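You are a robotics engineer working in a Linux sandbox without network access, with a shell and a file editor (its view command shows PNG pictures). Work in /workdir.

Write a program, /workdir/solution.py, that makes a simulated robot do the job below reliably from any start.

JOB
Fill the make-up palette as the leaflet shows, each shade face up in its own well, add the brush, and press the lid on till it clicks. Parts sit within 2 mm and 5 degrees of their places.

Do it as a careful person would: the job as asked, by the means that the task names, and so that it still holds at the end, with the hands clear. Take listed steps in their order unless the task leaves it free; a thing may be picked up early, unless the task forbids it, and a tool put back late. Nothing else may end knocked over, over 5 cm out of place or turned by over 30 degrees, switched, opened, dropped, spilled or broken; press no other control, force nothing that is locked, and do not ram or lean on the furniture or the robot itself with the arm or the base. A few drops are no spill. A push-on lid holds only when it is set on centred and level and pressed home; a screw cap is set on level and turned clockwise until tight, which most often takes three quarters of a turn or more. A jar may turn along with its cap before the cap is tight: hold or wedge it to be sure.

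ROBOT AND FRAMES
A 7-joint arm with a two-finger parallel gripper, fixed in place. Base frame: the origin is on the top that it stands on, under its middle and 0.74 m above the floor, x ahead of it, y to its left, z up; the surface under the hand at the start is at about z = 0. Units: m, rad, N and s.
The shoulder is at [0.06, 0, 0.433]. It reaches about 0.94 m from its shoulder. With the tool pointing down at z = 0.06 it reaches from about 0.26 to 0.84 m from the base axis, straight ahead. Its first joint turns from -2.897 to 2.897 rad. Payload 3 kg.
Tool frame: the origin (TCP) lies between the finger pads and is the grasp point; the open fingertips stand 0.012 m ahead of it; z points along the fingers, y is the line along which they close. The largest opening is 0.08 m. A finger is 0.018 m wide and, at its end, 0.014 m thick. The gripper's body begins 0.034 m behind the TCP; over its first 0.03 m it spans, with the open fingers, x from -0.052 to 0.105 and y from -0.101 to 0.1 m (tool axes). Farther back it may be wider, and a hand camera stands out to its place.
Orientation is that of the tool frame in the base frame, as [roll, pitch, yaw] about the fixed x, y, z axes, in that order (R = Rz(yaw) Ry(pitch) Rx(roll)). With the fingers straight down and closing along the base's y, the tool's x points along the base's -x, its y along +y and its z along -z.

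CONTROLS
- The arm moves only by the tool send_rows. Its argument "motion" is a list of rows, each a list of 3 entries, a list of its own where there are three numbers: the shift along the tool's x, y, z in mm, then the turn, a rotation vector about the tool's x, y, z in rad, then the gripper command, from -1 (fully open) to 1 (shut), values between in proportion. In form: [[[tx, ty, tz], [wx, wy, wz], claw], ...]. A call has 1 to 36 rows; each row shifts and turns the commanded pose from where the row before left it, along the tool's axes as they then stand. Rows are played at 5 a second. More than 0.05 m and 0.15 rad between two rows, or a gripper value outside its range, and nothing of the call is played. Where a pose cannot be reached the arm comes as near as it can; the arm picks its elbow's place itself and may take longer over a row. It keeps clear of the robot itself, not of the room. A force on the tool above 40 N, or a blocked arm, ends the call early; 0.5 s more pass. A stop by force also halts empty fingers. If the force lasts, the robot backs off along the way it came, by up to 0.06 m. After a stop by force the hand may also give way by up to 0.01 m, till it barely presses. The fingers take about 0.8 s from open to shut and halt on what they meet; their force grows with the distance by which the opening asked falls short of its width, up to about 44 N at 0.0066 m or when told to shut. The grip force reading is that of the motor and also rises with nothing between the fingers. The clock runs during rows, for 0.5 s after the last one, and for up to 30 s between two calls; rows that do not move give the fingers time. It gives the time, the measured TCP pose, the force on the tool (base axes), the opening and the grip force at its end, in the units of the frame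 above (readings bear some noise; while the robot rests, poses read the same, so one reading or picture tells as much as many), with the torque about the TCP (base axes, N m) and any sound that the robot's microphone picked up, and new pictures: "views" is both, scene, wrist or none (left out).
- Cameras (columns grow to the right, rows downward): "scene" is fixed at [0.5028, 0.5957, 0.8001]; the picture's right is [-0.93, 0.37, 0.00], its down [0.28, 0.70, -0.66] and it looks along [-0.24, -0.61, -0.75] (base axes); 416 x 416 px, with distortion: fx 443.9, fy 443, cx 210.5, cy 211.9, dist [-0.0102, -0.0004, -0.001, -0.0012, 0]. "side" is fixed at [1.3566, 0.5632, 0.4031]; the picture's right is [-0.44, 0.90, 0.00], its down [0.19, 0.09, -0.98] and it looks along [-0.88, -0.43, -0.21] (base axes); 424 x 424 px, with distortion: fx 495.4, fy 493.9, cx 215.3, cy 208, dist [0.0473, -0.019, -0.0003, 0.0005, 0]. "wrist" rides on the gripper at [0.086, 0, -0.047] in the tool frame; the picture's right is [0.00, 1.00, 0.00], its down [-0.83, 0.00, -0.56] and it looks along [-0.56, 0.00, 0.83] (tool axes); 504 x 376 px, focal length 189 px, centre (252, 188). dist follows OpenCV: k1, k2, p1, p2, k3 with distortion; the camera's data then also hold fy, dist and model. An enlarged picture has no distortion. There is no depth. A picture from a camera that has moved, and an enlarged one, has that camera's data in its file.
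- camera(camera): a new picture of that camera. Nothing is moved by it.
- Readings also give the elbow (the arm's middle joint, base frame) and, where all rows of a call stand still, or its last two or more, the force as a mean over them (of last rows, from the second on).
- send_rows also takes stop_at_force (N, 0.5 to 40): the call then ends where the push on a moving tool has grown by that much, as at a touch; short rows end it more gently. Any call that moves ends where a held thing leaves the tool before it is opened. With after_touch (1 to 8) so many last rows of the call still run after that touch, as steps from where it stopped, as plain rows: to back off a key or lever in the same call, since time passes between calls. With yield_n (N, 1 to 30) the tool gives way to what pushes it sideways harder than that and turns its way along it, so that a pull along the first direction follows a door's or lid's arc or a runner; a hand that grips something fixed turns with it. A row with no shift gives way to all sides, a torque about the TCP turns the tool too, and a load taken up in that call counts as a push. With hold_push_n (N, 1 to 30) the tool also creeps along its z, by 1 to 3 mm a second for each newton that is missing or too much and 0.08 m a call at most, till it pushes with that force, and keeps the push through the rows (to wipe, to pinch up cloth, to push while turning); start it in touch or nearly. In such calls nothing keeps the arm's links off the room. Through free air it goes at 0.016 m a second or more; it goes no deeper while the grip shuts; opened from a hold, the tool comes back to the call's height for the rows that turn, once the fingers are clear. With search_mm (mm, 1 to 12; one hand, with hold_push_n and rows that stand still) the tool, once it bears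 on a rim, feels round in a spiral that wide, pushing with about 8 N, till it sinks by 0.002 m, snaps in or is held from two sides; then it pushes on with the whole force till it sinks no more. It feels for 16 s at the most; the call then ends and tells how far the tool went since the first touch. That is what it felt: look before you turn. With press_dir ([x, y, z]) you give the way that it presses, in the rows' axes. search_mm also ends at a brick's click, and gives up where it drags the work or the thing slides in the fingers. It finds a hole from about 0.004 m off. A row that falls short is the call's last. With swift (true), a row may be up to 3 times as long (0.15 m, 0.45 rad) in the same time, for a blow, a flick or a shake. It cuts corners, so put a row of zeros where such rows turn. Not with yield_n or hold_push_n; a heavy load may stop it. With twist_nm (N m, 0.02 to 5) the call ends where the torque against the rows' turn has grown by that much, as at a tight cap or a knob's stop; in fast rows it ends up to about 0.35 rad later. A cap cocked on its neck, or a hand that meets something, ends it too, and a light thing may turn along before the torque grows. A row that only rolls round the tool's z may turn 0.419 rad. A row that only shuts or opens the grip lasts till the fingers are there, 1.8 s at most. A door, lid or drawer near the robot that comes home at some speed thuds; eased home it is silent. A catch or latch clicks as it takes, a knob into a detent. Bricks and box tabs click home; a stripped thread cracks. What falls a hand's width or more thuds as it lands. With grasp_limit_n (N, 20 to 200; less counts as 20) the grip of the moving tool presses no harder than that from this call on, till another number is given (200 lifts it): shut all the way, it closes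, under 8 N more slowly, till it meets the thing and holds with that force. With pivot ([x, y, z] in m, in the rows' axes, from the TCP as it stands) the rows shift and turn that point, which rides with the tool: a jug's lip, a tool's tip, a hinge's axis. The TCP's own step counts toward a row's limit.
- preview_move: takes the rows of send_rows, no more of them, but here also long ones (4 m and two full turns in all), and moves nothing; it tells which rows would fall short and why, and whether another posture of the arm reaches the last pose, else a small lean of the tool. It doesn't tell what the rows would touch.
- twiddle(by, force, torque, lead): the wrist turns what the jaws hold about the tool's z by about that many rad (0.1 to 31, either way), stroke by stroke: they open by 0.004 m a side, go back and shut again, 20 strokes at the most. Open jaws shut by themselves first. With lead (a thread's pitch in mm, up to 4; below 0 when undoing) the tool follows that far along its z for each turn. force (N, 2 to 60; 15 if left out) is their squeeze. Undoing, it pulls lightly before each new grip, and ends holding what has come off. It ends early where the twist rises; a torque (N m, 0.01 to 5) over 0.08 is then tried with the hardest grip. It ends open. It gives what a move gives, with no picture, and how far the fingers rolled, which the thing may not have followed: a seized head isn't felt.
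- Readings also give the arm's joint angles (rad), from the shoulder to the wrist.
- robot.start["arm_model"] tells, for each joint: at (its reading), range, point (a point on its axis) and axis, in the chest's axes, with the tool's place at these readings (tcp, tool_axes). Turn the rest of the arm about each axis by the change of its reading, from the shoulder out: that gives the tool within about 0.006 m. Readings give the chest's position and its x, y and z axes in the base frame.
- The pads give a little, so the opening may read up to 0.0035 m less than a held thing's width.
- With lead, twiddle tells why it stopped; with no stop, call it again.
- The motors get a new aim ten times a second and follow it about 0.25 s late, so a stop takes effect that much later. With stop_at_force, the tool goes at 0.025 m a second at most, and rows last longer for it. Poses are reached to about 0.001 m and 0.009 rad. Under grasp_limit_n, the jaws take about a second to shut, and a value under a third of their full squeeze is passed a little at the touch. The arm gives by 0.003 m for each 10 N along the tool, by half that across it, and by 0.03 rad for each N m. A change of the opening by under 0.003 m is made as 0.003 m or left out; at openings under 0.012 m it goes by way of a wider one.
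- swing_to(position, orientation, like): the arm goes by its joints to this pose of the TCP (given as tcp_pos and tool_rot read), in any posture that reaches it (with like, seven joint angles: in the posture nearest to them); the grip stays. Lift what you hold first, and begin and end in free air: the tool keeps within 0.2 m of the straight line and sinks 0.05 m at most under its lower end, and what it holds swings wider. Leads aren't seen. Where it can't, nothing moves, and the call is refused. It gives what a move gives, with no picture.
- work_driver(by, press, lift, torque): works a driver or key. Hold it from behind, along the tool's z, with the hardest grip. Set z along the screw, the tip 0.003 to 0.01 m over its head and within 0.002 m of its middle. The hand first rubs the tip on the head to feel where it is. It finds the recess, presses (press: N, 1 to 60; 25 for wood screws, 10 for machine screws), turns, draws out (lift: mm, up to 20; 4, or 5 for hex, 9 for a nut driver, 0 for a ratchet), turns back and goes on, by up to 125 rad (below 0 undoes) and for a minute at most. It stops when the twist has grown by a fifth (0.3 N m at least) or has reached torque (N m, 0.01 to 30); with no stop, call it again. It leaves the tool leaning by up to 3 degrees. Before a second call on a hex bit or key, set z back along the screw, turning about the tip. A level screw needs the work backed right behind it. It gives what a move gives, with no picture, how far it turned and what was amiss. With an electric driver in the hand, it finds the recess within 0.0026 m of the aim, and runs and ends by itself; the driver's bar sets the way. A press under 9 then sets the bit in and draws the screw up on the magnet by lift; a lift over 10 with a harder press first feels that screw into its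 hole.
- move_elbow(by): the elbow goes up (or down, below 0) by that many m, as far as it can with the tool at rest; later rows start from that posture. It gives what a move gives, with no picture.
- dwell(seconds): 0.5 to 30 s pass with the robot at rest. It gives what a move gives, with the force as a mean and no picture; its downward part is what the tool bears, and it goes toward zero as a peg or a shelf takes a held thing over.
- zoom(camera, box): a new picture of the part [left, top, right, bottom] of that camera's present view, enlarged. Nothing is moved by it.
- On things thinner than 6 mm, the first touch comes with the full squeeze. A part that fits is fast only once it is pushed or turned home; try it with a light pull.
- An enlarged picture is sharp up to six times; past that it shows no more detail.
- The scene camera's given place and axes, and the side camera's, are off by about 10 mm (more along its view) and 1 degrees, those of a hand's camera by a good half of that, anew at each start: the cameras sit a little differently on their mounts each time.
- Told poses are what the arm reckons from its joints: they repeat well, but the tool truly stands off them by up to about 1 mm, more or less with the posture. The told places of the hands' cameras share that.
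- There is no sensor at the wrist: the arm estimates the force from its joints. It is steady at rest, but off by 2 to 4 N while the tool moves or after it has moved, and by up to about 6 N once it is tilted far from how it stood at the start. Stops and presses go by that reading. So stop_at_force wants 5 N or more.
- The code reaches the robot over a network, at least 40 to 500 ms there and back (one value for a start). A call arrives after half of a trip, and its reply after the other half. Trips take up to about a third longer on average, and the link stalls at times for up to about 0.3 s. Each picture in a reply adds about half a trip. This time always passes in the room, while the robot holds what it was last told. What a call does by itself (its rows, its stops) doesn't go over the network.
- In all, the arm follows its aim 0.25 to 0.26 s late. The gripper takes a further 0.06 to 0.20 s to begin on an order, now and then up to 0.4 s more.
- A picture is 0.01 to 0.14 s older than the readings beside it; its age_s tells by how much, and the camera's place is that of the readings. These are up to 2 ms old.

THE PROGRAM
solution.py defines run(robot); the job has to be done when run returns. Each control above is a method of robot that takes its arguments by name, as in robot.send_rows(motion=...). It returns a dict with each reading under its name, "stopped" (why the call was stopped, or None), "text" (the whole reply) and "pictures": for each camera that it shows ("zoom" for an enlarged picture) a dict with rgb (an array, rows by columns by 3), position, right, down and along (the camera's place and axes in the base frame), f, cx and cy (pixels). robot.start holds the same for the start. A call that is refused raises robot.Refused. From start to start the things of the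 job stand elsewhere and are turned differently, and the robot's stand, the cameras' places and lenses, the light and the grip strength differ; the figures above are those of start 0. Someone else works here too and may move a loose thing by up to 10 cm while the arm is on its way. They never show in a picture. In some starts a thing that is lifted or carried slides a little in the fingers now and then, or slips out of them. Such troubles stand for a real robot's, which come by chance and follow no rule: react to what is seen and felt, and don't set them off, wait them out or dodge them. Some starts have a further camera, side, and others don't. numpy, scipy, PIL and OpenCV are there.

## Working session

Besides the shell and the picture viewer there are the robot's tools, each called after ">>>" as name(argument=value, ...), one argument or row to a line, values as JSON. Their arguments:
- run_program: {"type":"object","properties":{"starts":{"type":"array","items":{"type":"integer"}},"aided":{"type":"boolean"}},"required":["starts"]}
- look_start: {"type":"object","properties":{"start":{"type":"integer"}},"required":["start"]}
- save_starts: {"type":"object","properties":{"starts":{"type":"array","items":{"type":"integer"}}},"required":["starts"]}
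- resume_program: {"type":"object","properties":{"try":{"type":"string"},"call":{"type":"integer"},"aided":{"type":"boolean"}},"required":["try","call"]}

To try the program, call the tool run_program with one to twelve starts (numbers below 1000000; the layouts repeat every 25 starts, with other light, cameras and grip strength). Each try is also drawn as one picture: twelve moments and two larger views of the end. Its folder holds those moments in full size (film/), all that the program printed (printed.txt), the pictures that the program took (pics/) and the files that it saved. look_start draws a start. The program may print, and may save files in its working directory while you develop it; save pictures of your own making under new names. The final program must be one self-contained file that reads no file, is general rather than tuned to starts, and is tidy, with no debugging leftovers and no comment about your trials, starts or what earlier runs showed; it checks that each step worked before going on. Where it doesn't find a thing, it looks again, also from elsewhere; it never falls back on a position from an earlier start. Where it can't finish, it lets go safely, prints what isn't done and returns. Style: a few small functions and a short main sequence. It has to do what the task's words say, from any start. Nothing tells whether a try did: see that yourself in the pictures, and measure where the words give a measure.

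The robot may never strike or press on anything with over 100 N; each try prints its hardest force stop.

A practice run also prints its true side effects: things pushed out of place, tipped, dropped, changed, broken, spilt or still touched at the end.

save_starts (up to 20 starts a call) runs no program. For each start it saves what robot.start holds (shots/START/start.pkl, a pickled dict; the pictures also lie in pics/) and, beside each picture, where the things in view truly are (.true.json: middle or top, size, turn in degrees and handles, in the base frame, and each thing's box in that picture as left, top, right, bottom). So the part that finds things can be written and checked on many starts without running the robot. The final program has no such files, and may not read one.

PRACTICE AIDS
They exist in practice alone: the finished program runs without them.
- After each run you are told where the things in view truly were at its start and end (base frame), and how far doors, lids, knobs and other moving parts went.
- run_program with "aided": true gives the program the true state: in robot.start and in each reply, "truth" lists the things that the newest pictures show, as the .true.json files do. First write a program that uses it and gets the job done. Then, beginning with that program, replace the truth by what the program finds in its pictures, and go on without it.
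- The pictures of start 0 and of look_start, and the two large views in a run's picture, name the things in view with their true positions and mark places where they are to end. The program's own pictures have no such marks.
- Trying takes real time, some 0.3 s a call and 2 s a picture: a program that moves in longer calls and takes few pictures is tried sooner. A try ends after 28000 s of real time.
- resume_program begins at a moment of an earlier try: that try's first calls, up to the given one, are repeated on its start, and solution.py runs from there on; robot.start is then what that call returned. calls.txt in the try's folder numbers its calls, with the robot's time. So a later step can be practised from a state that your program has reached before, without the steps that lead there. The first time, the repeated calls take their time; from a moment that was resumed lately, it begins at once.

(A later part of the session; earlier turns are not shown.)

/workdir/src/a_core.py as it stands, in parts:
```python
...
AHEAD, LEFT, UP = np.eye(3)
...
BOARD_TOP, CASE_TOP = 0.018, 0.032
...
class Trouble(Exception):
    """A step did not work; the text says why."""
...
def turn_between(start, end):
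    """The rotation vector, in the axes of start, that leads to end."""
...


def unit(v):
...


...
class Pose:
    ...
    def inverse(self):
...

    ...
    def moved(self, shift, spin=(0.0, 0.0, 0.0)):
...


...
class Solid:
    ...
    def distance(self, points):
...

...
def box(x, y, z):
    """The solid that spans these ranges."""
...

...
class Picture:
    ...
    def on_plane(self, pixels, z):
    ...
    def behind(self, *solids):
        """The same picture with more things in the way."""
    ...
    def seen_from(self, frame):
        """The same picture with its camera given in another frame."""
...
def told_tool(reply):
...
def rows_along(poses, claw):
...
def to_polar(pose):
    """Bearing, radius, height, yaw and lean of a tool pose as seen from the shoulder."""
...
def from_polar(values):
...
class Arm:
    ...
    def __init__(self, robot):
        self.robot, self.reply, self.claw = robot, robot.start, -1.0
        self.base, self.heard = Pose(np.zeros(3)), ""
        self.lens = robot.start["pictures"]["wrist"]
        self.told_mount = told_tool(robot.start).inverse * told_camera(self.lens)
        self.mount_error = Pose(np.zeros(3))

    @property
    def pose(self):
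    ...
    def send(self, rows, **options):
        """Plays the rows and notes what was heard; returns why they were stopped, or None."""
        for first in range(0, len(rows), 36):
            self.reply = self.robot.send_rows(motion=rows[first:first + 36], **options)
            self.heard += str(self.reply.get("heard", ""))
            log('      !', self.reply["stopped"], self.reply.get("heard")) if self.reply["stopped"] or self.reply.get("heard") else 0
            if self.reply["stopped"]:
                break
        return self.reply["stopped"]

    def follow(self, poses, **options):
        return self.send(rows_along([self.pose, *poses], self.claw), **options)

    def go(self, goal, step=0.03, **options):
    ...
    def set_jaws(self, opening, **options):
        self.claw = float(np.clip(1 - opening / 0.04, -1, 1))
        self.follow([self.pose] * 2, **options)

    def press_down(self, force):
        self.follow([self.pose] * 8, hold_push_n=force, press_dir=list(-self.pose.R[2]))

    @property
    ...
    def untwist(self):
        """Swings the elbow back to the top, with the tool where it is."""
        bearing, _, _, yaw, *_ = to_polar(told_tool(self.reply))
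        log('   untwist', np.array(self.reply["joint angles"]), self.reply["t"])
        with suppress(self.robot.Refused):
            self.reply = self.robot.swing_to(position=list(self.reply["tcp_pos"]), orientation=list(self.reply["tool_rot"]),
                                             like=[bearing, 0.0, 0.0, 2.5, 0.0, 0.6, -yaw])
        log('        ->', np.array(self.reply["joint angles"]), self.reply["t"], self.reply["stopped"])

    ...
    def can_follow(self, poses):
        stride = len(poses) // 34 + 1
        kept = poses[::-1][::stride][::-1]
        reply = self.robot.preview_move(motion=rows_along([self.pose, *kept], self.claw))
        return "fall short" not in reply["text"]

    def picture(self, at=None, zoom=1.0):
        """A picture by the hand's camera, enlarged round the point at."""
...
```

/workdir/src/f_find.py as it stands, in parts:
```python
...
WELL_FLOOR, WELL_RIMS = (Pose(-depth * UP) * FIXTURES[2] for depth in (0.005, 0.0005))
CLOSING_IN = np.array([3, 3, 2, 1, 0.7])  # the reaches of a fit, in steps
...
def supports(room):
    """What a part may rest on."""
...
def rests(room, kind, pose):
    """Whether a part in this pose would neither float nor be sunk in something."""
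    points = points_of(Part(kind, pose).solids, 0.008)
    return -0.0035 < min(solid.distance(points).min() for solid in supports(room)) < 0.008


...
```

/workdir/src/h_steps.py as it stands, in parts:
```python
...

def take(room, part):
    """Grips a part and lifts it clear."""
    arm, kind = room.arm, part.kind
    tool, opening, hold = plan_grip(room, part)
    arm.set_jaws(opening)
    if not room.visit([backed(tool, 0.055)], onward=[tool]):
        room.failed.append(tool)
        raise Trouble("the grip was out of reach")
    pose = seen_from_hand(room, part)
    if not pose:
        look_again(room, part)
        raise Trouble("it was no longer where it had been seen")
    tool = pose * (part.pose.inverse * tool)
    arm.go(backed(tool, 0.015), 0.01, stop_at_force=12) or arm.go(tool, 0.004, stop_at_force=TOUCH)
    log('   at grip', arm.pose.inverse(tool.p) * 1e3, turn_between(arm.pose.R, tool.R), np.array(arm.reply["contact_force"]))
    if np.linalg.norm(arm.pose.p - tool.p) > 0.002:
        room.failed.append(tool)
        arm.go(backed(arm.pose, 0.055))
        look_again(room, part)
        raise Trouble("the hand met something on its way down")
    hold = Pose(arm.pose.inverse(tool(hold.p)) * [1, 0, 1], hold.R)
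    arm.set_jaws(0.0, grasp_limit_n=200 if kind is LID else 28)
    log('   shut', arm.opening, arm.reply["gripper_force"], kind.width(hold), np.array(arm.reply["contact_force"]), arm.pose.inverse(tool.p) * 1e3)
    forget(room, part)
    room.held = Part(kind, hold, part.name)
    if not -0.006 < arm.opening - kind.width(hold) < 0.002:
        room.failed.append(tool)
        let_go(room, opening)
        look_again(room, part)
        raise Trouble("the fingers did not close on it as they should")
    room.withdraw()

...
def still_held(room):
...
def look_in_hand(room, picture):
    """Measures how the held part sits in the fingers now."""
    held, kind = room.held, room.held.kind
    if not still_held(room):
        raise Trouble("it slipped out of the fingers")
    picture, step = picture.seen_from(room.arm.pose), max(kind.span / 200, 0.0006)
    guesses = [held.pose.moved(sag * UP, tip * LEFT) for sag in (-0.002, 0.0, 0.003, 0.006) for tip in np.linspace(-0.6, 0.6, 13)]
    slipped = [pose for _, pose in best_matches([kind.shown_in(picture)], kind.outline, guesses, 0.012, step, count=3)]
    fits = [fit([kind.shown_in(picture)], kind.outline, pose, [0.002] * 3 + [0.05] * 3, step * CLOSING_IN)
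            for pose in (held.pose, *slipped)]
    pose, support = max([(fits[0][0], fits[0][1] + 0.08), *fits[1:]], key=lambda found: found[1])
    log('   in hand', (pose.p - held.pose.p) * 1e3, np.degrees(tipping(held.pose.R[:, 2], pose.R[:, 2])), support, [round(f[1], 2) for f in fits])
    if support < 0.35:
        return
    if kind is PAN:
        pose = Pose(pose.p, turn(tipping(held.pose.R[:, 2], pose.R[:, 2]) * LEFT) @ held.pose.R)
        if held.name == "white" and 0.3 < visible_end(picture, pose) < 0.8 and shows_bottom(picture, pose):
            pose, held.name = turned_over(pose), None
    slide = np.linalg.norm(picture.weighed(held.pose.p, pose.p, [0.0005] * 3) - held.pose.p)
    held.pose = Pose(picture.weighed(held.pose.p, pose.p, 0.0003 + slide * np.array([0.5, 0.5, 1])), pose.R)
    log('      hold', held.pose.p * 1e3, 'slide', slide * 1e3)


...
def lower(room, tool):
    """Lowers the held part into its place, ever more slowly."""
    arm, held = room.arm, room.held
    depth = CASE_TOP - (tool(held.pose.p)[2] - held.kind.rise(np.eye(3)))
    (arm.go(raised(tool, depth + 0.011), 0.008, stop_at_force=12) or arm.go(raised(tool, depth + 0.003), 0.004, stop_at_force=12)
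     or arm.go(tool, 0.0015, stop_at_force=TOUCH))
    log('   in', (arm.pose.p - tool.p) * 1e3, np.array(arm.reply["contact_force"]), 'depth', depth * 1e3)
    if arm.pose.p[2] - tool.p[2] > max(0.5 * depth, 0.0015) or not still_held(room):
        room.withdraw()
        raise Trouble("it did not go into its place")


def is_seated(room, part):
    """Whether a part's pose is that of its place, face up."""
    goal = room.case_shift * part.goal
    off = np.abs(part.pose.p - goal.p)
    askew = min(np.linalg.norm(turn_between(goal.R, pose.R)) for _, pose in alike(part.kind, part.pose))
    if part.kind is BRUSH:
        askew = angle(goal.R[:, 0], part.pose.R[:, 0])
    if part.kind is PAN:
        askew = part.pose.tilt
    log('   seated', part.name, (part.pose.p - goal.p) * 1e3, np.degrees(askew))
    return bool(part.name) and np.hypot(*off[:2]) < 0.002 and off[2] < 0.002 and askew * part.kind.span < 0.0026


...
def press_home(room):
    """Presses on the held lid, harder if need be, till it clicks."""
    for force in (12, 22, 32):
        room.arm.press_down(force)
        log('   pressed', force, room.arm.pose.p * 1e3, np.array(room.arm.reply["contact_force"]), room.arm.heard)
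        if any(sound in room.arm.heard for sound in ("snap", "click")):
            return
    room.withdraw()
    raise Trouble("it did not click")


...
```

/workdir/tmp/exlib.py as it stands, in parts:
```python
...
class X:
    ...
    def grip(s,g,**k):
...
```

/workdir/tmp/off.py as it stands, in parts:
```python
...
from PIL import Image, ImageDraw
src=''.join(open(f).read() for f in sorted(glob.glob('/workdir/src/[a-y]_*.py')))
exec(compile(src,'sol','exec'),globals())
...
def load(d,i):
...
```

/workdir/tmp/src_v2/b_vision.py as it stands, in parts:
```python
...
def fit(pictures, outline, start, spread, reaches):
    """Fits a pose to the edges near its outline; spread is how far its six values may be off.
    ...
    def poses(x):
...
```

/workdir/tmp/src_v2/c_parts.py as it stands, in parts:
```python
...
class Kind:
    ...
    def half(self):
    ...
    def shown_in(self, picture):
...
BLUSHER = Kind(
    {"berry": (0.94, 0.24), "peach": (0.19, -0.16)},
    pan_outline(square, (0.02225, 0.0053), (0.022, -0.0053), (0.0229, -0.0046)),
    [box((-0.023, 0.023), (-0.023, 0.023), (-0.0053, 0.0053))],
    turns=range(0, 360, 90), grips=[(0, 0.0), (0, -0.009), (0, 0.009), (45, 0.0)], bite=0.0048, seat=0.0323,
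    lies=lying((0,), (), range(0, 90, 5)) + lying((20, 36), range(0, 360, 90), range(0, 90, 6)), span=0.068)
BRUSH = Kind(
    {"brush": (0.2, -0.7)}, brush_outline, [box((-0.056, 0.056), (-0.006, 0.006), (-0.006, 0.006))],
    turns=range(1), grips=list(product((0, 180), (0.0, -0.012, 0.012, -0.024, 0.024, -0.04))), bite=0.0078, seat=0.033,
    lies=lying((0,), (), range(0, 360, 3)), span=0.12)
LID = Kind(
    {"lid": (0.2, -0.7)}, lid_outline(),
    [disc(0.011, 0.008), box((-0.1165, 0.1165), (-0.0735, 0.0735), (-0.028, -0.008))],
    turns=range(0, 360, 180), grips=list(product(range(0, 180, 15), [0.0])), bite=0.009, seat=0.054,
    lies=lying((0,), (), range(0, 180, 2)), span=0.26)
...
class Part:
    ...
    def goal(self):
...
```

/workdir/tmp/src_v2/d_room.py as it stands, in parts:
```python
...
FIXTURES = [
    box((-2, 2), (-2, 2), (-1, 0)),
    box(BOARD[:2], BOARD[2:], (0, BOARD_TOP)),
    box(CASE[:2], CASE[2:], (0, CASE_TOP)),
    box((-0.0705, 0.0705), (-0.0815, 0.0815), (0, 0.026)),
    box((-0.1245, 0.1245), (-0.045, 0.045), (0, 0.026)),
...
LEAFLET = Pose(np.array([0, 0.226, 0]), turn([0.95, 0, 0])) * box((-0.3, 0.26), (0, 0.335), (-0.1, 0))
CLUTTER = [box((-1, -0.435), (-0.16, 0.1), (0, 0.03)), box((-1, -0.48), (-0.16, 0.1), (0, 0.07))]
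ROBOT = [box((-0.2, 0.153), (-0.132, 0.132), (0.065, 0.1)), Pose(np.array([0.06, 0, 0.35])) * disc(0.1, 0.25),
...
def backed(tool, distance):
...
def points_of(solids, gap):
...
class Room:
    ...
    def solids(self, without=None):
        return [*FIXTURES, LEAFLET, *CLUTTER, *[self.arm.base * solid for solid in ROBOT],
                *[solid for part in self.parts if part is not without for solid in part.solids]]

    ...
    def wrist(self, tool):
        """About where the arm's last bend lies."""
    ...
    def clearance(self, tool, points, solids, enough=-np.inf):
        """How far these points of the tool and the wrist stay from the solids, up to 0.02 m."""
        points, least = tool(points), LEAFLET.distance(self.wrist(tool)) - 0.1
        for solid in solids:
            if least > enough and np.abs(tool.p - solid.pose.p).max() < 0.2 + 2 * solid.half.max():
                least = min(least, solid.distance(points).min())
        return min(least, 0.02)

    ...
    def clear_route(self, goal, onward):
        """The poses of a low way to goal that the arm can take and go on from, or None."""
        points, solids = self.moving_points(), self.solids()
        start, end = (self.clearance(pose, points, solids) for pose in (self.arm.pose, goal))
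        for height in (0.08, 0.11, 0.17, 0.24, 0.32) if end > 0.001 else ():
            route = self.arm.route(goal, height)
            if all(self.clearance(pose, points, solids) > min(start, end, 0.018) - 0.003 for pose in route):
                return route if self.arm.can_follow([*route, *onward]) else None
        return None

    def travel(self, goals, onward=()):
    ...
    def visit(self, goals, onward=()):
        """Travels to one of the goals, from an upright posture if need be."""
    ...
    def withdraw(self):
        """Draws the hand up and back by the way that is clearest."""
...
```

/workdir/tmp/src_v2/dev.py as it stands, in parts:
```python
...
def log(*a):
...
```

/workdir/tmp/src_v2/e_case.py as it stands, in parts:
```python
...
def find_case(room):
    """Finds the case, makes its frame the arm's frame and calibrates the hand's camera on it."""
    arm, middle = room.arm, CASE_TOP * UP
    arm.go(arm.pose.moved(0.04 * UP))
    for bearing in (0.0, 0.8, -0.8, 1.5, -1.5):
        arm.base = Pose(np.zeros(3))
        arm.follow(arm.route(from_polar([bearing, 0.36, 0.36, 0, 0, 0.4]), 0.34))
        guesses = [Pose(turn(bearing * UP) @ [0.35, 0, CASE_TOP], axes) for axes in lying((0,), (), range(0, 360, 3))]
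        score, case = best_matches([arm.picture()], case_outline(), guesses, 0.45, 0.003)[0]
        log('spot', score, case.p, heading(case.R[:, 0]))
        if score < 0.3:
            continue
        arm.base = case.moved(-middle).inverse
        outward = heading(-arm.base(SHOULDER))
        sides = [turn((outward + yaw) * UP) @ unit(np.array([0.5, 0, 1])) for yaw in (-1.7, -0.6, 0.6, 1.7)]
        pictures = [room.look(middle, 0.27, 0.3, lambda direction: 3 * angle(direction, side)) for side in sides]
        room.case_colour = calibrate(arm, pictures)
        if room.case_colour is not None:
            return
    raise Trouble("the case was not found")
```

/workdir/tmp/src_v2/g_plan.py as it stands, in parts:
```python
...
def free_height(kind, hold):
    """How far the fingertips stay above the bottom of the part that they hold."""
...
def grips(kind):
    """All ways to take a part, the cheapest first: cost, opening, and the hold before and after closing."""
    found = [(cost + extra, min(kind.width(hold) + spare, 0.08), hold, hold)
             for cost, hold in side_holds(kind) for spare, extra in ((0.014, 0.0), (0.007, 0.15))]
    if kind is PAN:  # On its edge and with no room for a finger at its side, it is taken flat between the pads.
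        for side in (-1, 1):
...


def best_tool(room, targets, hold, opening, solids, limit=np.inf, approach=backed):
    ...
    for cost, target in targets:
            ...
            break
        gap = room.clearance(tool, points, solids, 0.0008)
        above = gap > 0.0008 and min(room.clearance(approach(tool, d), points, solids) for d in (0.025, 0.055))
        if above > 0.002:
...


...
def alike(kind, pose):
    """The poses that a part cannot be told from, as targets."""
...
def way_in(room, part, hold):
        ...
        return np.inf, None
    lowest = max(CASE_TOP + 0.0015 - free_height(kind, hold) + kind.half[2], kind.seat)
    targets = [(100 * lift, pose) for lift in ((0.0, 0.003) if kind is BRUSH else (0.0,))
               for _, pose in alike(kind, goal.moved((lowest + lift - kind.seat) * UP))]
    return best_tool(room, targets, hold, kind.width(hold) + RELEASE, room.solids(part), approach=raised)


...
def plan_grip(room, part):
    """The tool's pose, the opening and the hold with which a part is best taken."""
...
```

View /workdir/tmp/m.png

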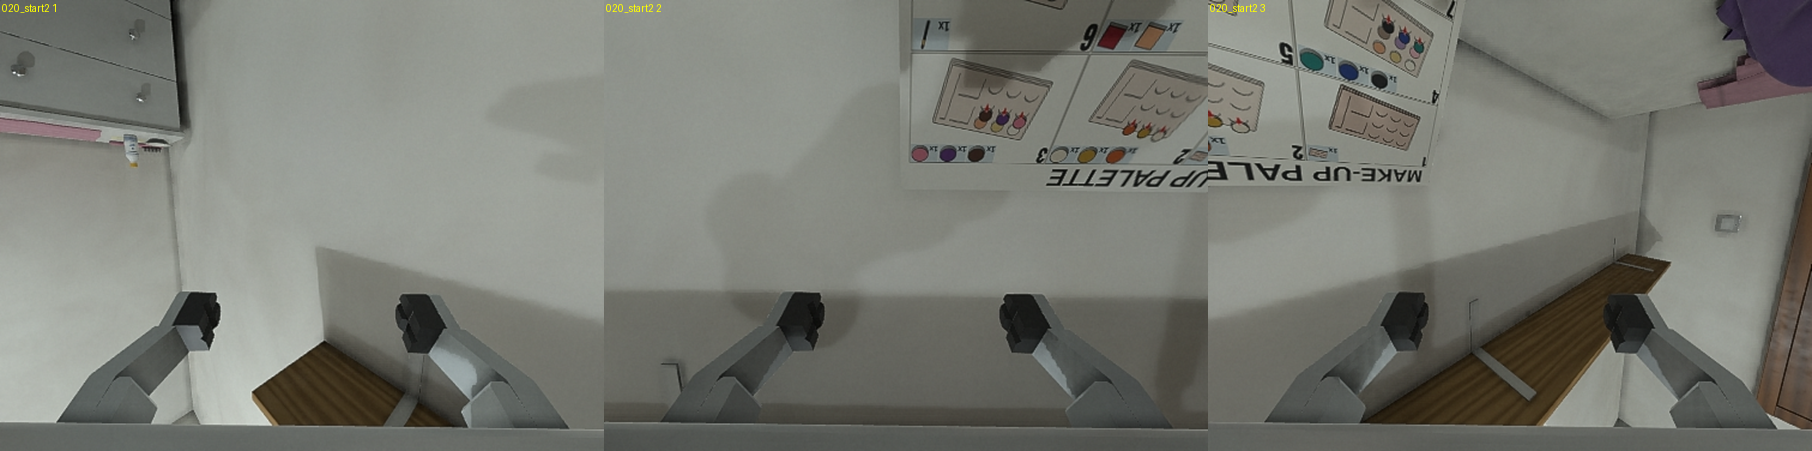

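```bash
cd /workdir; cat > tmp/l2.py <<'E'
exec(open('/workdir/tmp/off.py').read())
P=[load('020_start2',i) for i in (1,2,3)]
def onx(p,px,x):
    r=p.camera.R@np.r_[(np.array(px)/1.2-p.centre)/p.f,1]; return p.camera.p+r*(x-p.camera.p[0])/r[0]
print([p.camera.p for p in P])
for px in ((250,40),(410,115)): print('table/wall',P[2].on_plane(np.array(px)/1.2,0))
for X in (0.70,0.72,0.75):
    a=onx(P[0],(325,341),X); b=onx(P[2],(412,254),X); c=onx(P[2],(157,422),X); print(X,a,b,c)
    z=c[2]; print('  front',P[0].on_plane(np.array((251,390))/1.2,z),P[2].on_plane(np.array((335,425))/1.2,z),P[2].on_plane(np.array((462,263))/1.2,z))
    print('  bracket',onx(P[2],(265,300),X),onx(P[2],(265,349),X),P[2].on_plane(np.array((325,396))/1.2,z), onx(P[1],(70,364),X))
E
python3 tmp/l2.py
```

```text
[array([ 0.2992, -0.2459,  0.2618]), array([ 0.4004, -0.0009,  0.2614]), array([0.2975, 0.2452, 0.2614])]
table/wall [0.69167381 0.51810771 0.        ]
table/wall [0.64653657 1.21147075 0.        ]
0.7 [ 0.7        -0.57269053  0.65615014] [0.7        1.5456132  0.64820089] [0.7        0.30286483 0.66048282]
  front [ 0.49172912 -0.58563358  0.66048282] [0.47746098 0.50930736 0.66048282] [0.47585594 1.60203499 0.66048282]
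  bracket [0.7        0.53653227 0.52729071] [0.7        0.53129574 0.6533029 ] [0.52254651 0.53948469 0.66048282] [ 0.7        -0.34549012  0.52329171]
0.72 [ 0.72       -0.58899745  0.67582829] [0.72       1.61023001 0.66742081] [0.72       0.30573016 0.68031303]
  front [ 0.50130539 -0.60253169  0.68031303] [0.48640314 0.52243071 0.68031303] [0.48471835 1.66945536 0.68031303]
  bracket [0.72       0.55100841 0.54050267] [0.72       0.54551168 0.67277634] [0.53372894 0.55410753 0.68031303] [ 0.72       -0.36849347  0.54077447]
0.75 [ 0.75       -0.61345782  0.70534551] [0.75       1.70715522 0.69625069] [0.75       0.31002816 0.71005833]
  front [ 0.51566978 -0.62787885  0.71005833] [0.49981639 0.54211573 0.71005833] [0.49801196 1.77058592 0.71005833]
  bracket [0.75       0.57272262 0.56032062] [0.75       0.56683558 0.70198649] [0.55050259 0.57604179 0.71005833] [ 0.75       -0.40299849  0.56699861]
```

```bash
cd /workdir; cat > tmp/ed.py <<'E'
def sub(f,a,b,n=1):
    f='/workdir/src/'+f; s=open(f).read(); assert s.count(a)>=1,(f,a); open(f,'w').write(s.replace(a,b) if n==0 else s.replace(a,b,n))
A,B,C,D,E,F,G,H,Z='a_core.py b_vision.py c_parts.py d_room.py e_case.py f_find.py g_plan.py h_steps.py z_main.py'.split()
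E
python3 - <<'E'
exec(open('/workdir/tmp/ed.py').read())
sub(A,'''        self.mount_error = Pose(np.zeros(3))
''','''        self.mount_error = Pose(np.zeros(3))
        self.commanded = told_tool(robot.start)
''')
sub(A,'''            log('      !', self.reply["stopped"], self.reply.get("heard")) if self.reply["stopped"] or self.reply.get("heard") else 0
''','''            log_reply(self.reply)
''')
sub(A,'''        return self.send(rows_along([self.pose, *poses], self.claw), **options)
''','''        """Moves through the poses. Rows start from the commanded pose, which the arm reaches only roughly."""
        stopped = self.send(rows_along([self.base * self.commanded, *poses], self.claw), **options)
        self.commanded = self.base.inverse * poses[-1]
        self.catch_up(bool(stopped))
        return stopped

    def catch_up(self, fully=True):
        """Draws the commanded pose toward the measured one; all the way if they are far apart."""
        measured = told_tool(self.reply)
        shift, spin = measured.p - self.commanded.p, self.commanded.R @ turn_between(self.commanded.R, measured.R)
        share = 1.0 if fully or np.linalg.norm(shift) + 0.05 * np.linalg.norm(spin) > 0.002 else 0.25
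        self.commanded = self.commanded.moved(share * shift, share * spin)
''')
sub(A,"        self.follow([self.pose] * 2, **options)","        self.follow([self.base * self.commanded] * 2, **options)")
sub(A,'''        self.follow([self.pose] * 8, hold_push_n=force, press_dir=list(-self.pose.R[2]))
''','''        self.follow([self.base * self.commanded] * 8, hold_push_n=force, press_dir=list(-self.pose.R[2]))
        self.catch_up()
''')
sub(A,'''        log('        ->', np''','''        self.catch_up()
        log('        ->', np''')
sub(A,'''        return "fall short" not in reply["text"]''','''        log_preview(reply)
        return "fall short" not in reply["text"]''')
open('/workdir/src/dev.py','a').write('''

def log_reply(r):
    extra = [l for l in r["text"].split("\\n") if "leant" in l or "short" in l or "touch" in l]
    if r["stopped"] or r.get("heard") or extra: log('      !', r["stopped"], r.get("heard"), extra)
def log_preview(r):
    if "fall short" in r["text"]: log('      preview', r["text"].replace("\\n", " | ")[:420])
''')
sub(D,"CLUTTER = [","WALL, SHELF = box((-2, 2), (0.41, 1), (0, 2)), box((-2, 2), (0.18, 1), (0.62, 2))\nCLUTTER = [")
sub(D,"return [*FIXTURES, LEAFLET, *CLUTTER,","return [*FIXTURES, LEAFLET, WALL, *CLUTTER,")
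sub(D,'''        points, least = tool(points), LEAFLET.distance(self.wrist(tool)) - 0.1
''','''        points, wrist = tool(points), self.wrist(tool)
        least = min(solid.distance(wrist) for solid in (LEAFLET, WALL, SHELF)) - 0.1
''')
sub(D,'''            if all(self.clearance(pose, points, solids) > min(start, end, 0.018) - 0.003 for pose in route):
                return route if self.arm.can_follow([*route, *onward]) else None
''','''            if all(self.clearance(pose, points, solids) > min(start, end, 0.018) - 0.003 for pose in route):
                return route if self.arm.can_follow([*route, *onward]) else None
        log('      no clear route', start, end)
''')
sub(E,'''    arm.go(arm.pose.moved(0.04 * UP))
''','''    bearing, _, _, yaw, *_ = to_polar(arm.pose)
    arm.go(from_polar([bearing, 0.33, 0.3, yaw, 0, 0]))
''')
sub(E,"[bearing, 0.36, 0.36, 0, 0, 0.4]), 0.34))","[bearing, 0.36, 0.36, 0, 0, 0.4]), 0.3))")
sub(F,'''    """Whether a part in this pose would neither float nor be sunk in something."""
    points = points_of(Part(kind, pose).solids, 0.008)
    return -0.0035 < min(solid.distance(points).min() for solid in supports(room)) < 0.008''','''    """Whether a part in this pose would neither float nor, unless it is hollow, be sunk in something."""
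    points = points_of(Part(kind, pose).solids, 0.008)
    gap = min(solid.distance(points).min() for solid in supports(room))
    return gap < 0.008 and (gap > -0.0035 or kind is LID)''')
sub(G,"for spare, extra in ((0.014, 0.0), (0.007, 0.15))]","for spare, extra in ((0.014, 0.0), (0.007, 0.15), (0.004, 0.6))]")
sub(G,'''    lowest = max(CASE_TOP + 0.0015 - free_height(kind, hold) + kind.half[2], kind.seat)
    targets = [(100 * lift, pose) for lift in ((0.0, 0.003) if kind is BRUSH else (0.0,))
               for _, pose in alike(kind, goal.moved((lowest + lift - kind.seat) * UP))]
''','''    floor = BLUSHER.seat + BLUSHER.half[2] + 0.001 if kind is BRUSH else CASE_TOP
    lowest = max(floor + 0.001 - free_height(kind, hold) + kind.half[2], kind.seat)
    targets = alike(kind, goal.moved((lowest - kind.seat) * UP))
''')
sub(G,"gap = room.clearance(tool, points, solids, 0.0008)\n        above = gap > 0.0008 and","gap = room.clearance(tool, points, solids, 0.0005)\n        above = gap > 0.0005 and")
sub(H,'''def take(room, part):
    """Grips a part and lifts it clear."""
    arm, kind = room.arm, part.kind
    tool, opening, hold = plan_grip(room, part)
    arm.set_jaws(opening)
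    if not room.visit([backed(tool, 0.055)], onward=[tool]):
        room.failed.append(tool)
        raise Trouble("the grip was out of reach")
''','''def approach(room, part):
    """Brings the open hand near to the best grip that the arm can reach, and gives that grip."""
    for _ in range(8):
        tool, opening, hold = plan_grip(room, part)
        room.arm.set_jaws(opening)
        if room.visit([backed(tool, 0.055)], onward=[tool]):
            return tool, opening, hold
        room.failed.append(tool)
    raise Trouble("it is out of reach")


def take(room, part):
    """Grips a part and lifts it clear."""
    arm, kind = room.arm, part.kind
    tool, opening, hold = approach(room, part)
''')
sub(H,'''    hold = Pose(arm.pose.inverse(tool(hold.p)) * [1, 0, 1], hold.R)
    arm.set_jaws(0.0, grasp_limit_n=200 if kind is LID else 28)
''','''    arm.set_jaws(0.0, grasp_limit_n=200 if kind is LID else 28)
    hold = Pose(arm.pose.inverse(tool(hold.p)) * [1, 0, 1], hold.R)
''')
sub(H,'''    fits = [fit([kind.shown_in(picture)], kind.outline, pose, [0.002] * 3 + [0.05] * 3, step * CLOSING_IN)
            for pose in (held.pose, *slipped)]
''','''    spread = [0.002, 1e-6 if kind is LID else 0.002, 0.002] + [0.05] * 3
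    fits = [fit([kind.shown_in(picture)], kind.outline, Pose(pose.p * [1, 0, 1], pose.R), spread, step * CLOSING_IN)
            for pose in (held.pose, *slipped)]
''')
sub(H,"picture, step = picture.seen_from(room.arm.pose), max","picture, step = picture.behind(WELL_RIMS).seen_from(room.arm.pose), max")
sub(H,'''    if arm.pose.p[2] - tool.p[2] > max(0.5 * depth, 0.0015) or not still_held(room):
        room.withdraw()
        raise Trouble("it did not go into its place")
''','''    look_in_hand(room, room.picture(held.goal.p, held.kind.span + 0.04))
    lowered = arm.pose * held.pose
    if lowered.tilt > 0.09:  # One side has caught on the rim, so the part lies farther that way than was thought.
        held.pose = arm.pose.inverse * lowered.moved(-0.0008 * unit(lowered.R[:, 2] * [1, 1, 0]))
    if lowered.tilt > 0.09 or arm.pose.p[2] - tool.p[2] > max(depth - 0.001, 0.002):
        room.withdraw()
        raise Trouble("it did not go into its place")
''')
sub(H,"and askew * part.kind.span < 0.0026","and askew < max(0.0026 / part.kind.span, 0.04)")
sub(H,"(12, 22, 32)","(12, 22, 30)")
E
./build.sh
```

```text
1591 solution.py
```

>>> run_program(
  starts=[2,26,5,7],
)

```text
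start 2: the program ran to its end; ended at 667 s after 477 calls; force stops 0; side effects: none; picture: runs/021_start2/film.png
truly, at the start (base frame, m): white eyeshadow pan middle [0.212, 0.372, 0.024], turned -78.0 degrees; gold eyeshadow pan middle [0.384, 0.407, 0.024], turned 127.0 degrees; orange eyeshadow pan middle [0.114, 0.31, 0.006], turned 12.0 degrees; pink eyeshadow pan middle [0.334, 0.465, 0.024], turned 37.0 degrees; purple eyeshadow pan middle [0.089, 0.436, 0.006], turned 90.0 degrees; brown eyeshadow pan middle [0.206, 0.576, 0.014], turned 174.0 degrees; teal eyeshadow pan middle [0.126, 0.536, 0.015], turned -142.0 degrees; blue eyeshadow pan middle [0.271, 0.362, 0.024], turned 55.0 degrees; black eyeshadow pan middle [0.337, 0.574, 0.015], turned -132.0 degrees; berry blusher pan middle [0.271, -0.157, 0.023], turned -66.0 degrees; peach blusher pan middle [0.191, 0.01, 0.023], turned -89.0 degrees; small eyeshadow brush middle [0.451, 0.308, 0.024], turned 106.0 degrees; clear palette lid middle [0.396, -0.043, 0.036], turned -90.0 degrees; palette leaflet middle [0.591, 0.2, 0.133], turned -90.0 degrees; palette work board middle [0.306, 0.2, 0.013], turned -90.0 degrees; empty palette case middle [0.266, 0.2, 0.025], turned -90.0 degrees
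truly, at the end (base frame, m): white eyeshadow pan middle [0.309, 0.286, 0.033], turned -98.0 degrees; gold eyeshadow pan middle [0.309, 0.242, 0.033], turned 121.0 degrees; orange eyeshadow pan middle [0.31, 0.197, 0.033], turned -46.0 degrees; pink eyeshadow pan middle [0.265, 0.286, 0.033], turned 62.0 degrees; purple eyeshadow pan middle [0.265, 0.241, 0.033], turned 84.0 degrees; brown eyeshadow pan middle [0.265, 0.198, 0.033], turned -158.0 degrees; teal eyeshadow pan middle [0.222, 0.285, 0.033], turned -173.0 degrees; blue eyeshadow pan middle [0.221, 0.241, 0.033], turned -3.0 degrees; black eyeshadow pan middle [0.221, 0.197, 0.033], turned -58.0 degrees; berry blusher pan middle [0.299, 0.146, 0.032], turned 0.0 degrees; peach blusher pan middle [0.232, 0.145, 0.032], turned -90.0 degrees; small eyeshadow brush middle [0.265, 0.104, 0.033], turned 0.0 degrees; clear palette lid middle [0.265, 0.2, 0.044], turned -90.0 degrees; empty palette case middle [0.265, 0.2, 0.025], turned -90.0 degrees; palette work board middle [0.306, 0.2, 0.013], turned -90.0 degrees; palette leaflet middle [0.591, 0.2, 0.133], turned -90.0 degrees
peach: it did not go into its place
peach: there was no way to its place
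peach: there was no way to its place
peach: there was no way to its place
The palette is filled and its lid has clicked on.

start 26: the program ran to its end; ended at 697 s after 513 calls; force stops 0; side effects: none; picture: runs/021_start26/film.png
truly, at the start (base frame, m): white eyeshadow pan middle [0.664, -0.118, 0.006], turned 66.0 degrees; gold eyeshadow pan middle [0.601, -0.357, 0.024], turned 55.0 degrees; orange eyeshadow pan middle [0.494, -0.151, 0.024], turned 6.0 degrees; pink eyeshadow pan middle [0.729, -0.422, 0.024], turned -152.0 degrees; purple eyeshadow pan middle [0.611, -0.25, 0.024], turned 106.0 degrees; brown eyeshadow pan middle [0.575, -0.123, 0.014], turned -46.0 degrees; teal eyeshadow pan middle [0.467, -0.097, 0.006], turned -145.0 degrees; blue eyeshadow pan middle [0.694, -0.259, 0.024], turned 98.0 degrees; black eyeshadow pan middle [0.632, -0.423, 0.024], turned 159.0 degrees; berry blusher pan middle [0.13, -0.191, 0.023], turned 178.0 degrees; peach blusher pan middle [0.21, -0.191, 0.023], turned -179.0 degrees; small eyeshadow brush middle [0.509, -0.411, 0.024], turned 133.0 degrees; clear palette lid middle [0.157, -0.396, 0.036], turned 180.0 degrees; palette leaflet middle [0.4, -0.591, 0.133], turned 180.0 degrees; palette work board middle [0.4, -0.306, 0.013], turned 180.0 degrees; empty palette case middle [0.4, -0.266, 0.025], turned 180.0 degrees
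truly, at the end (base frame, m): white eyeshadow pan middle [0.485, -0.31, 0.033], turned 27.0 degrees; gold eyeshadow pan middle [0.44, -0.31, 0.033], turned 53.0 degrees; orange eyeshadow pan middle [0.396, -0.31, 0.033], turned -25.0 degrees; pink eyeshadow pan middle [0.484, -0.267, 0.033], turned -96.0 degrees; purple eyeshadow pan middle [0.44, -0.267, 0.033], turned 123.0 degrees; brown eyeshadow pan middle [0.397, -0.267, 0.033], turned -104.0 degrees; teal eyeshadow pan middle [0.484, -0.223, 0.033], turned -141.0 degrees; blue eyeshadow pan middle [0.44, -0.222, 0.033], turned 115.0 degrees; black eyeshadow pan middle [0.396, -0.222, 0.033], turned -164.0 degrees; berry blusher pan middle [0.344, -0.299, 0.032], turned -90.0 degrees; peach blusher pan middle [0.344, -0.233, 0.032], turned 180.0 degrees; small eyeshadow brush middle [0.301, -0.267, 0.033], turned -90.0 degrees; clear palette lid middle [0.399, -0.266, 0.044], turned -180.0 degrees; empty palette case middle [0.399, -0.266, 0.025], turned 180.0 degrees; palette work board middle [0.4, -0.306, 0.013], turned 180.0 degrees; palette leaflet middle [0.4, -0.591, 0.133], turned 180.0 degrees
white: the arm was stopped on its way (stopped in row 7: the held thing left the tool; the commanded pose is now the measured one)
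black: it slipped out of the fingers
black: it did not go into its place
The palette is filled and its lid has clicked on.

start 5: the program ran to its end; ended at 662 s after 445 calls; force stops 0; side effects: none; picture: runs/021_start5/film.png
truly, at the start (base frame, m): white eyeshadow pan middle [0.435, -0.121, 0.015], turned -180.0 degrees; gold eyeshadow pan middle [0.584, -0.411, 0.024], turned -97.0 degrees; orange eyeshadow pan middle [0.763, -0.267, 0.024], turned -39.0 degrees; pink eyeshadow pan middle [0.785, -0.35, 0.006], turned -32.0 degrees; purple eyeshadow pan middle [0.694, -0.168, 0.024], turned -177.0 degrees; brown eyeshadow pan middle [0.587, -0.101, 0.006], turned 67.0 degrees; teal eyeshadow pan middle [0.786, -0.161, 0.006], turned -17.0 degrees; blue eyeshadow pan middle [0.522, -0.114, 0.006], turned 14.0 degrees; black eyeshadow pan middle [0.671, -0.318, 0.024], turned -32.0 degrees; berry blusher pan middle [0.13, -0.191, 0.023], turned 178.0 degrees; peach blusher pan middle [0.026, -0.257, 0.018], turned 90.0 degrees; small eyeshadow brush middle [0.522, -0.421, 0.024], turned -78.0 degrees; clear palette lid middle [0.157, -0.396, 0.036], turned 180.0 degrees; empty palette case middle [0.4, -0.266, 0.025], turned 180.0 degrees; palette work board middle [0.4, -0.306, 0.013], turned 180.0 degrees
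truly, at the end (base frame, m): white eyeshadow pan middle [0.484, -0.309, 0.033], turned 38.0 degrees; gold eyeshadow pan middle [0.44, -0.31, 0.033], turned -94.0 degrees; orange eyeshadow pan middle [0.397, -0.309, 0.033], turned -68.0 degrees; pink eyeshadow pan middle [0.485, -0.265, 0.033], turned -147.0 degrees; purple eyeshadow pan middle [0.44, -0.266, 0.033], turned -168.0 degrees; brown eyeshadow pan middle [0.397, -0.266, 0.033], turned 62.0 degrees; teal eyeshadow pan middle [0.485, -0.221, 0.033], turned 15.0 degrees; blue eyeshadow pan middle [0.441, -0.222, 0.033], turned -28.0 degrees; black eyeshadow pan middle [0.397, -0.221, 0.033], turned -15.0 degrees; berry blusher pan middle [0.345, -0.299, 0.032], turned -90.0 degrees; peach blusher pan middle [0.345, -0.233, 0.032], turned -90.0 degrees; small eyeshadow brush middle [0.304, -0.266, 0.033], turned -90.0 degrees; clear palette lid middle [0.4, -0.265, 0.044], turned -180.0 degrees; empty palette case middle [0.4, -0.265, 0.025], turned 180.0 degrees; palette work board middle [0.4, -0.306, 0.013], turned 180.0 degrees; palette leaflet middle [0.391, -0.596, 0.133], turned -180.0 degrees
pink: it did not go into its place
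peach: it did not go into its place
peach: it did not go into its place
lid: it was no longer where it had been seen
The palette is filled and its lid has clicked on.

start 7: the program ran to its end; ended at 910 s after 548 calls; force stops 0; side effects: none; picture: runs/021_start7/film.png
truly, at the start (base frame, m): white eyeshadow pan middle [0.498, 0.139, 0.024], turned -109.0 degrees; gold eyeshadow pan middle [0.25, -0.305, 0.024], turned 170.0 degrees; orange eyeshadow pan middle [0.347, 0.073, 0.024], turned 86.0 degrees; pink eyeshadow pan middle [0.51, 0.041, 0.024], turned -21.0 degrees; purple eyeshadow pan middle [0.327, 0.148, 0.015], turned -59.0 degrees; brown eyeshadow pan middle [0.443, 0.231, 0.015], turned 135.0 degrees; teal eyeshadow pan middle [0.382, 0.002, 0.024], turned -141.0 degrees; blue eyeshadow pan middle [0.199, 0.05, 0.006], turned -31.0 degrees; black eyeshadow pan middle [0.617, 0.056, 0.014], turned 119.0 degrees; berry blusher pan middle [0.015, -0.255, 0.023], turned -137.0 degrees; peach blusher pan middle [0.071, -0.199, 0.023], turned -134.0 degrees; small eyeshadow brush middle [0.39, -0.154, 0.024], turned -142.0 degrees; clear palette lid middle [0.124, -0.404, 0.036], turned -138.0 degrees; palette leaflet middle [0.55, -0.299, 0.133], turned -135.0 degrees; palette work board middle [0.287, -0.146, 0.013], turned -135.0 degrees; empty palette case middle [0.259, -0.117, 0.025], turned -135.0 degrees
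truly, at the end (base frame, m): white eyeshadow pan middle [0.35, -0.088, 0.033], turned -149.0 degrees; gold eyeshadow pan middle [0.32, -0.119, 0.033], turned -168.0 degrees; orange eyeshadow pan middle [0.289, -0.15, 0.033], turned 45.0 degrees; pink eyeshadow pan middle [0.32, -0.057, 0.033], turned -61.0 degrees; purple eyeshadow pan middle [0.287, -0.088, 0.033], turned 178.0 degrees; brown eyeshadow pan middle [0.257, -0.12, 0.033], turned -73.0 degrees; teal eyeshadow pan middle [0.288, -0.025, 0.033], turned 160.0 degrees; blue eyeshadow pan middle [0.257, -0.057, 0.033], turned -41.0 degrees; black eyeshadow pan middle [0.225, -0.088, 0.033], turned -128.0 degrees; berry blusher pan middle [0.244, -0.179, 0.032], turned -45.0 degrees; peach blusher pan middle [0.197, -0.133, 0.032], turned -45.0 degrees; small eyeshadow brush middle [0.193, -0.187, 0.034], turned -45.0 degrees; clear palette lid middle [0.433, 0.106, 0.036], turned -15.0 degrees; empty palette case middle [0.259, -0.117, 0.025], turned -135.0 degrees; palette work board middle [0.287, -0.146, 0.013], turned -135.0 degrees; purple pyjama shorts middle [0.654, 0.316, 0.034], its own corners (two of the hem, then the upper outer ends) [[0.63, 0.355, 0.001], [0.544, 0.257, 0.001], [0.619, 0.184, 0.006], [0.742, 0.271, 0.002]], the middle of its top edge [0.615, 0.248, 0.001], 18% lying open
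lid: there was no way to its place
lid: there was no way to its place
lid: there was no way to its place
lid: there was no way to its place
lid: there was no way to its place
lid: there was no way to its place
lid: there was no way to its place
lid: there was no way to its place
lid: there was no way to its place
lid: there was no way to its place
lid: there was no way to its place
lid: there was no way to its place
lid: there was no way to its place
lid: there was no way to its place
lid: there was no way to its place
lid: there was no way to its place
Stopped, because the lid could not be placed.
Not done: lid.
```

```bash
cd /workdir; cat > tmp/ins.sh <<'E'
#!/bin/bash
for d in runs/$1*; do echo "## $d"; awk '/^==/{n=$2} /slide/{h=$(NF)} /^   in \[/{print n, "slide", h, $0} /TROUBLE| ! |preview|no clear/{print}' $d/log.txt | sed 's/the force on the tool changed by as much as was asked.*tool got/touch/' | cut -c1-${2:-130} | uniq | head -${3:-40}; done
E
chmod +x tmp/ins.sh; tmp/ins.sh 021 200 32
```

```text
## runs/021_start2
      preview would fall short: row 13 (row 13: the arm would meet the robot's body; short by 0.019 m and 0.0 rad; no clear posture reaches the last pose from here; it does with the tool turned by [-0
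white slide 0.6273    in [0.5679, 0.6142, 0.3627] [0.4, -1.7, 0.2] depth 2.7006
gold slide 0.6951    in [0.1823, -0.3928, -0.3845] [-0.2, -0.9, 0.6] depth 3.599
      preview would fall short: row 14 (row 14: the arm would meet the robot's body; short by 0.05 m and 0.0 rad; no clear posture reaches the last pose from here; it does with the tool turned by [-0.
      preview would fall short: row 19 (row 19: the arm would meet the robot's body; short by 0.053 m and 0.0 rad; no clear posture reaches the last pose from here; it does with the tool turned by [-0
      preview would fall short: row 13 (row 13: the arm would meet the robot's body; short by 0.053 m and 0.0 rad; no clear posture reaches the last pose from here; it does with the tool turned by [-0
      preview would fall short: row 18 (row 18: the arm would meet the robot's body; short by 0.052 m and 0.0 rad; no clear posture reaches the last pose from here; it does with the tool turned by [-0
      preview would fall short: row 16 (row 16: the arm would meet the robot's body; short by 0.056 m and 0.0 rad; no clear posture reaches the last pose from here; it does with the tool turned by [-0
      preview would fall short: row 15 (row 15: the arm would meet the robot's body; short by 0.048 m and 0.0 rad; no clear posture reaches the last pose from here; it does with the tool turned by [-0
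      preview would fall short: row 14, 15 (row 14: the arm would meet the robot's body; short by 0.007 m and 0.0 rad; no clear posture reaches the last pose from here; it does with the tool turned by
orange slide 0.8684    in [-0.5418, 0.1177, -0.2929] [-1.2, -0.1, 0.7] depth 2.0159
pink slide 1.095    in [0.2359, -0.36, -0.1] [-0.7, -0.1, -0.2] depth 3.0948
purple slide 0.5729    in [0.1495, -0.2875, -0.0789] [0.5, -0.5, -0.1] depth 3.5019
brown slide 1.409    in [0.1986, 0.5379, 0.6455] [0.2, -0.4, 0.7] depth 1.4576
      preview would fall short: row 14 (row 14: the arm would meet the robot's body; short by 0.009 m and 0.035 rad; another posture of the arm reaches the last pose)
teal slide 1.0301    in [0.0562, 0.3084, -0.2793] [-0.5, -0.9, 0.9] depth 2.6757
      preview would fall short: row 7 (row 7: the arm would meet the robot's body; short by 0.025 m and 0.0 rad; no clear posture reaches the last pose from here; it does with the tool turned by [-0.1
blue slide 0.5203    in [0.4732, -0.1097, 0.0232] [-0.9, -0.4, 0.7] depth 3.5991
black slide 1.3782    in [-0.1423, 0.6438, 0.8207] [1.5, 0.1, 3.1] depth 1.1857
berry slide 0.6427    in [0.056, 0.2559, 0.5] [-0.3, -0.3, 0.9] depth 2.2156
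      ! stopped in row 5: touch None []
peach slide 0.3253    in [-0.4761, 0.3393, 2.6796] [0.0, -0.5, 0.4] depth 3.4247
TROUBLE peach it did not go into its place
TROUBLE peach there was no way to its place
      preview would fall short: row 15 (row 15: the arm would meet the robot's body; short by 0.03 m and 0.0 rad; no clear posture reaches the last pose from here; it does with the tool turned by [0.0
TROUBLE peach there was no way to its place
      preview would fall short: row 15 (row 15: the arm would meet the robot's body; short by 0.03 m and 0.0 rad; no clear posture reaches the last pose from here; it does with the tool turned by [0.0
TROUBLE peach there was no way to its place
peach slide 0.5787    in [-0.4251, 0.4029, -0.1] [1.4, -1.0, 4.3] depth 4.1093
brush slide 0.9437    in [0.2116, -0.4249, -0.2486] [0.1, -0.3, 1.0] depth -4.6369
      ! stopped in row 6: touch None []
lid slide 0.9051    in [0.1572, 0.1521, 0.6296] [-1.1, -2.5, -1.5] depth 6.0
## runs/021_start26
      ! stopped in row 7: the held thing left the tool; the commanded pose is now the measured one None []
TROUBLE white the arm was stopped on its way (stopped in row 7: the held thing left the tool; the commanded pose is now the measured one)
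white slide 0.4512    in [-0.0987, 0.0715, 0.0607] [0.0, -0.1, 0.1] depth 3.9992
gold slide 0.2016    in [-0.0518, 0.4136, 0.2586] [0.6, -1.7, -0.6] depth 3.4999
orange slide 0.3304    in [0.3619, -0.4391, -0.6] [-0.4, -0.1, -0.2] depth 2.8817
pink slide 0.5512    in [-0.0563, 0.2531, 0.1032] [0.7, -0.2, -0.2] depth 3.4159
purple slide 0.1472    in [-0.0661, 0.2495, -0.1] [-1.4, -0.1, 0.2] depth 2.9404
brown slide 0.5071    in [-0.3083, -0.3609, -0.1] [-0.6, -1.1, -0.2] depth 3.2662
teal slide 0.2321    in [0.0026, -0.1319, -0.0] [-0.7, -0.7, 0.2] depth 3.8321
blue slide 0.0562    in [-0.5175, -0.7546, 0.5] [-2.2, -1.1, -0.1] depth 3.8677
      ! stopped in row 7: the held thing left the tool; the commanded pose is now the measured one None []
TROUBLE black it slipped out of the fingers
      ! stopped in row 4: touch None []
black slide 0.288    in [0.1995, 1.2445, 2.9468] [-1.8, 0.0, -0.7] depth 3.5015
TROUBLE black it did not go into its place
black slide 2.3089    in [-0.0429, -0.2217, -0.0447] [-1.4, -0.9, 1.6] depth 3.0996
berry slide 0.5027    in [-0.4415, 0.0799, -0.042] [-1.8, -1.3, -0.1] depth 4.2246
peach slide 0.2954    in [0.0225, 0.0681, 0.4] [-1.2, -2.0, 0.6] depth 3.3975
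brush slide 1.637    in [-0.9042, -0.435, 0.4938] [-0.9, -2.2, 0.0] depth -4.1021
lid slide 0.5057    in [-0.4441, -0.0118, 0.8813] [-0.8, -1.1, 1.9] depth 6.0
      ! None snap []
## runs/021_start5
      ! stopped in row 4: touch None []
white slide 0.8147    in [0.0618, -0.1802, 0.0709] [-0.1, 0.4, 1.2] depth 3.0992
gold slide 0.6422    in [-0.2928, 0.5919, -0.0988] [-0.5, 0.2, 0.4] depth 3.2981
orange slide 0.4965    in [-0.251, 0.4197, 0.0173] [-0.8, 0.0, 0.8] depth 3.497
pink slide 0.5881    in [-0.3998, 0.2266, 2.0795] [-2.4, 0.2, 3.3] depth 2.3046
TROUBLE pink it did not go into its place
pink slide 0.3975    in [-0.2371, 0.1121, 1.8767] [-3.2, 0.2, 5.4] depth 2.3645
purple slide 0.3404    in [0.0129, 0.2489, 0.3] [0.0, 0.8, 1.0] depth 3.6603
brown slide 1.0406    in [-0.648, 0.5394, 0.5998] [-0.1, 1.1, 0.7] depth 3.1001
teal slide 0.3168    in [0.2617, 0.3573, -0.46] [-0.4, 0.4, 1.0] depth 3.2985
blue slide 0.5204    in [0.0684, 0.195, 0.3] [-0.3, 0.3, 0.8] depth 2.8186
black slide 0.4535    in [-0.2668, -0.1356, -0.1] [-0.3, 0.3, 2.0] depth 3.724
berry slide 1.2657    in [0.1542, 0.3426, 0.0207] [-1.4, 0.4, -0.8] depth 2.0391
      ! stopped in row 5: touch None []
      ! stopped in row 4: touch None []
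peach slide 1.531    in [0.7765, -0.2903, 2.9] [-1.6, -0.3, 0.1] depth 2.9317
TROUBLE peach it did not go into its place
      ! stopped in row 4: touch None []
peach slide 0.4848    in [0.1648, 0.2486, 2.3857] [-0.6, 0.2, -1.1] depth 1.5863
TROUBLE peach it did not go into its place
peach slide 0.9773    in [-0.6029, -0.5533, 0.2] [0.5, -0.2, 0.1] depth 3.0583
brush slide 0.7408    in [-0.0986, 0.1461, -0.7718] [-0.2, -0.1, 0.7] depth -3.3981
TROUBLE lid it was no longer where it had been seen
lid slide 0.2052    in [-0.601, 0.4823, 1.4019] [1.9, -0.3, 2.8] depth 5.8229
      ! None snap []
## runs/021_start7
white slide 0.3412    in [0.1954, -0.5344, -0.4229] [1.1, 0.6, -0.5] depth 3.1004
gold slide 0.3717    in [-0.4649, 0.3532, 0.001] [-0.2, -0.4, 1.0] depth 3.7987
orange slide 0.9345    in [-0.1868, -0.3509, 0.3] [0.0, 0.1, 0.3] depth 3.6556
pink slide 0.3651    in [-0.2349, 0.1435, -0.4119] [1.3, 0.9, 0.4] depth 2.9987
      ! stopped in row 4: touch None []
purple slide 0.8426    in [0.2268, 0.2598, 1.5] [1.3, -1.5, 0.9] depth 2.2364
brown slide 0.3475    in [0.2178, 0.5533, -0.0805] [0.0, 1.0, 1.0] depth 3.5775
teal slide 0.4537    in [-0.1978, -0.5036, -0.5038] [-0.6, -1.1, 0.6] depth 3.2078
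blue slide 0.1877    in [0.2659, -0.7747, 0.0826] [-0.4, 0.7, -0.6] depth 2.978
black slide 0.6204    in [-0.1245, 0.8246, 0.7455] [-0.6, 0.6, 2.1] depth 1.2084
berry slide 0.3508    in [0.045, 0.2316, 0.2519] [0.7, 1.4, 1.4] depth 3.4739
      ! stopped in row 4: touch None []
peach slide 0.8169    in [0.2697, 0.1059, 0.7069] [-0.3, 0.2, 0.9] depth 2.0244
brush slide 0.8813    in [-0.0789, 0.2718, -0.2486] [0.2, 1.4, -0.8] depth -4.5659
      no clear route 0.02 -0.0051
TROUBLE lid there was no way to its place
      no clear route 0.02 -0.0051
TROUBLE lid there was no way to its place
      no clear route 0.02 -0.0051
TROUBLE lid there was no way to its place
      no clear route 0.02 -0.0051
TROUBLE lid there was no way to its place
      no clear route 0.02 -0.0051
TROUBLE lid there was no way to its place
      no clear route 0.02 -0.0051
TROUBLE lid there was no way to its place
      no clear route 0.02 -0.0051
TROUBLE lid there was no way to its place
      no clear route 0.02 -0.0051
TROUBLE lid there was no way to its place
      no clear route 0.02 -0.0051
TROUBLE lid there was no way to its place
```

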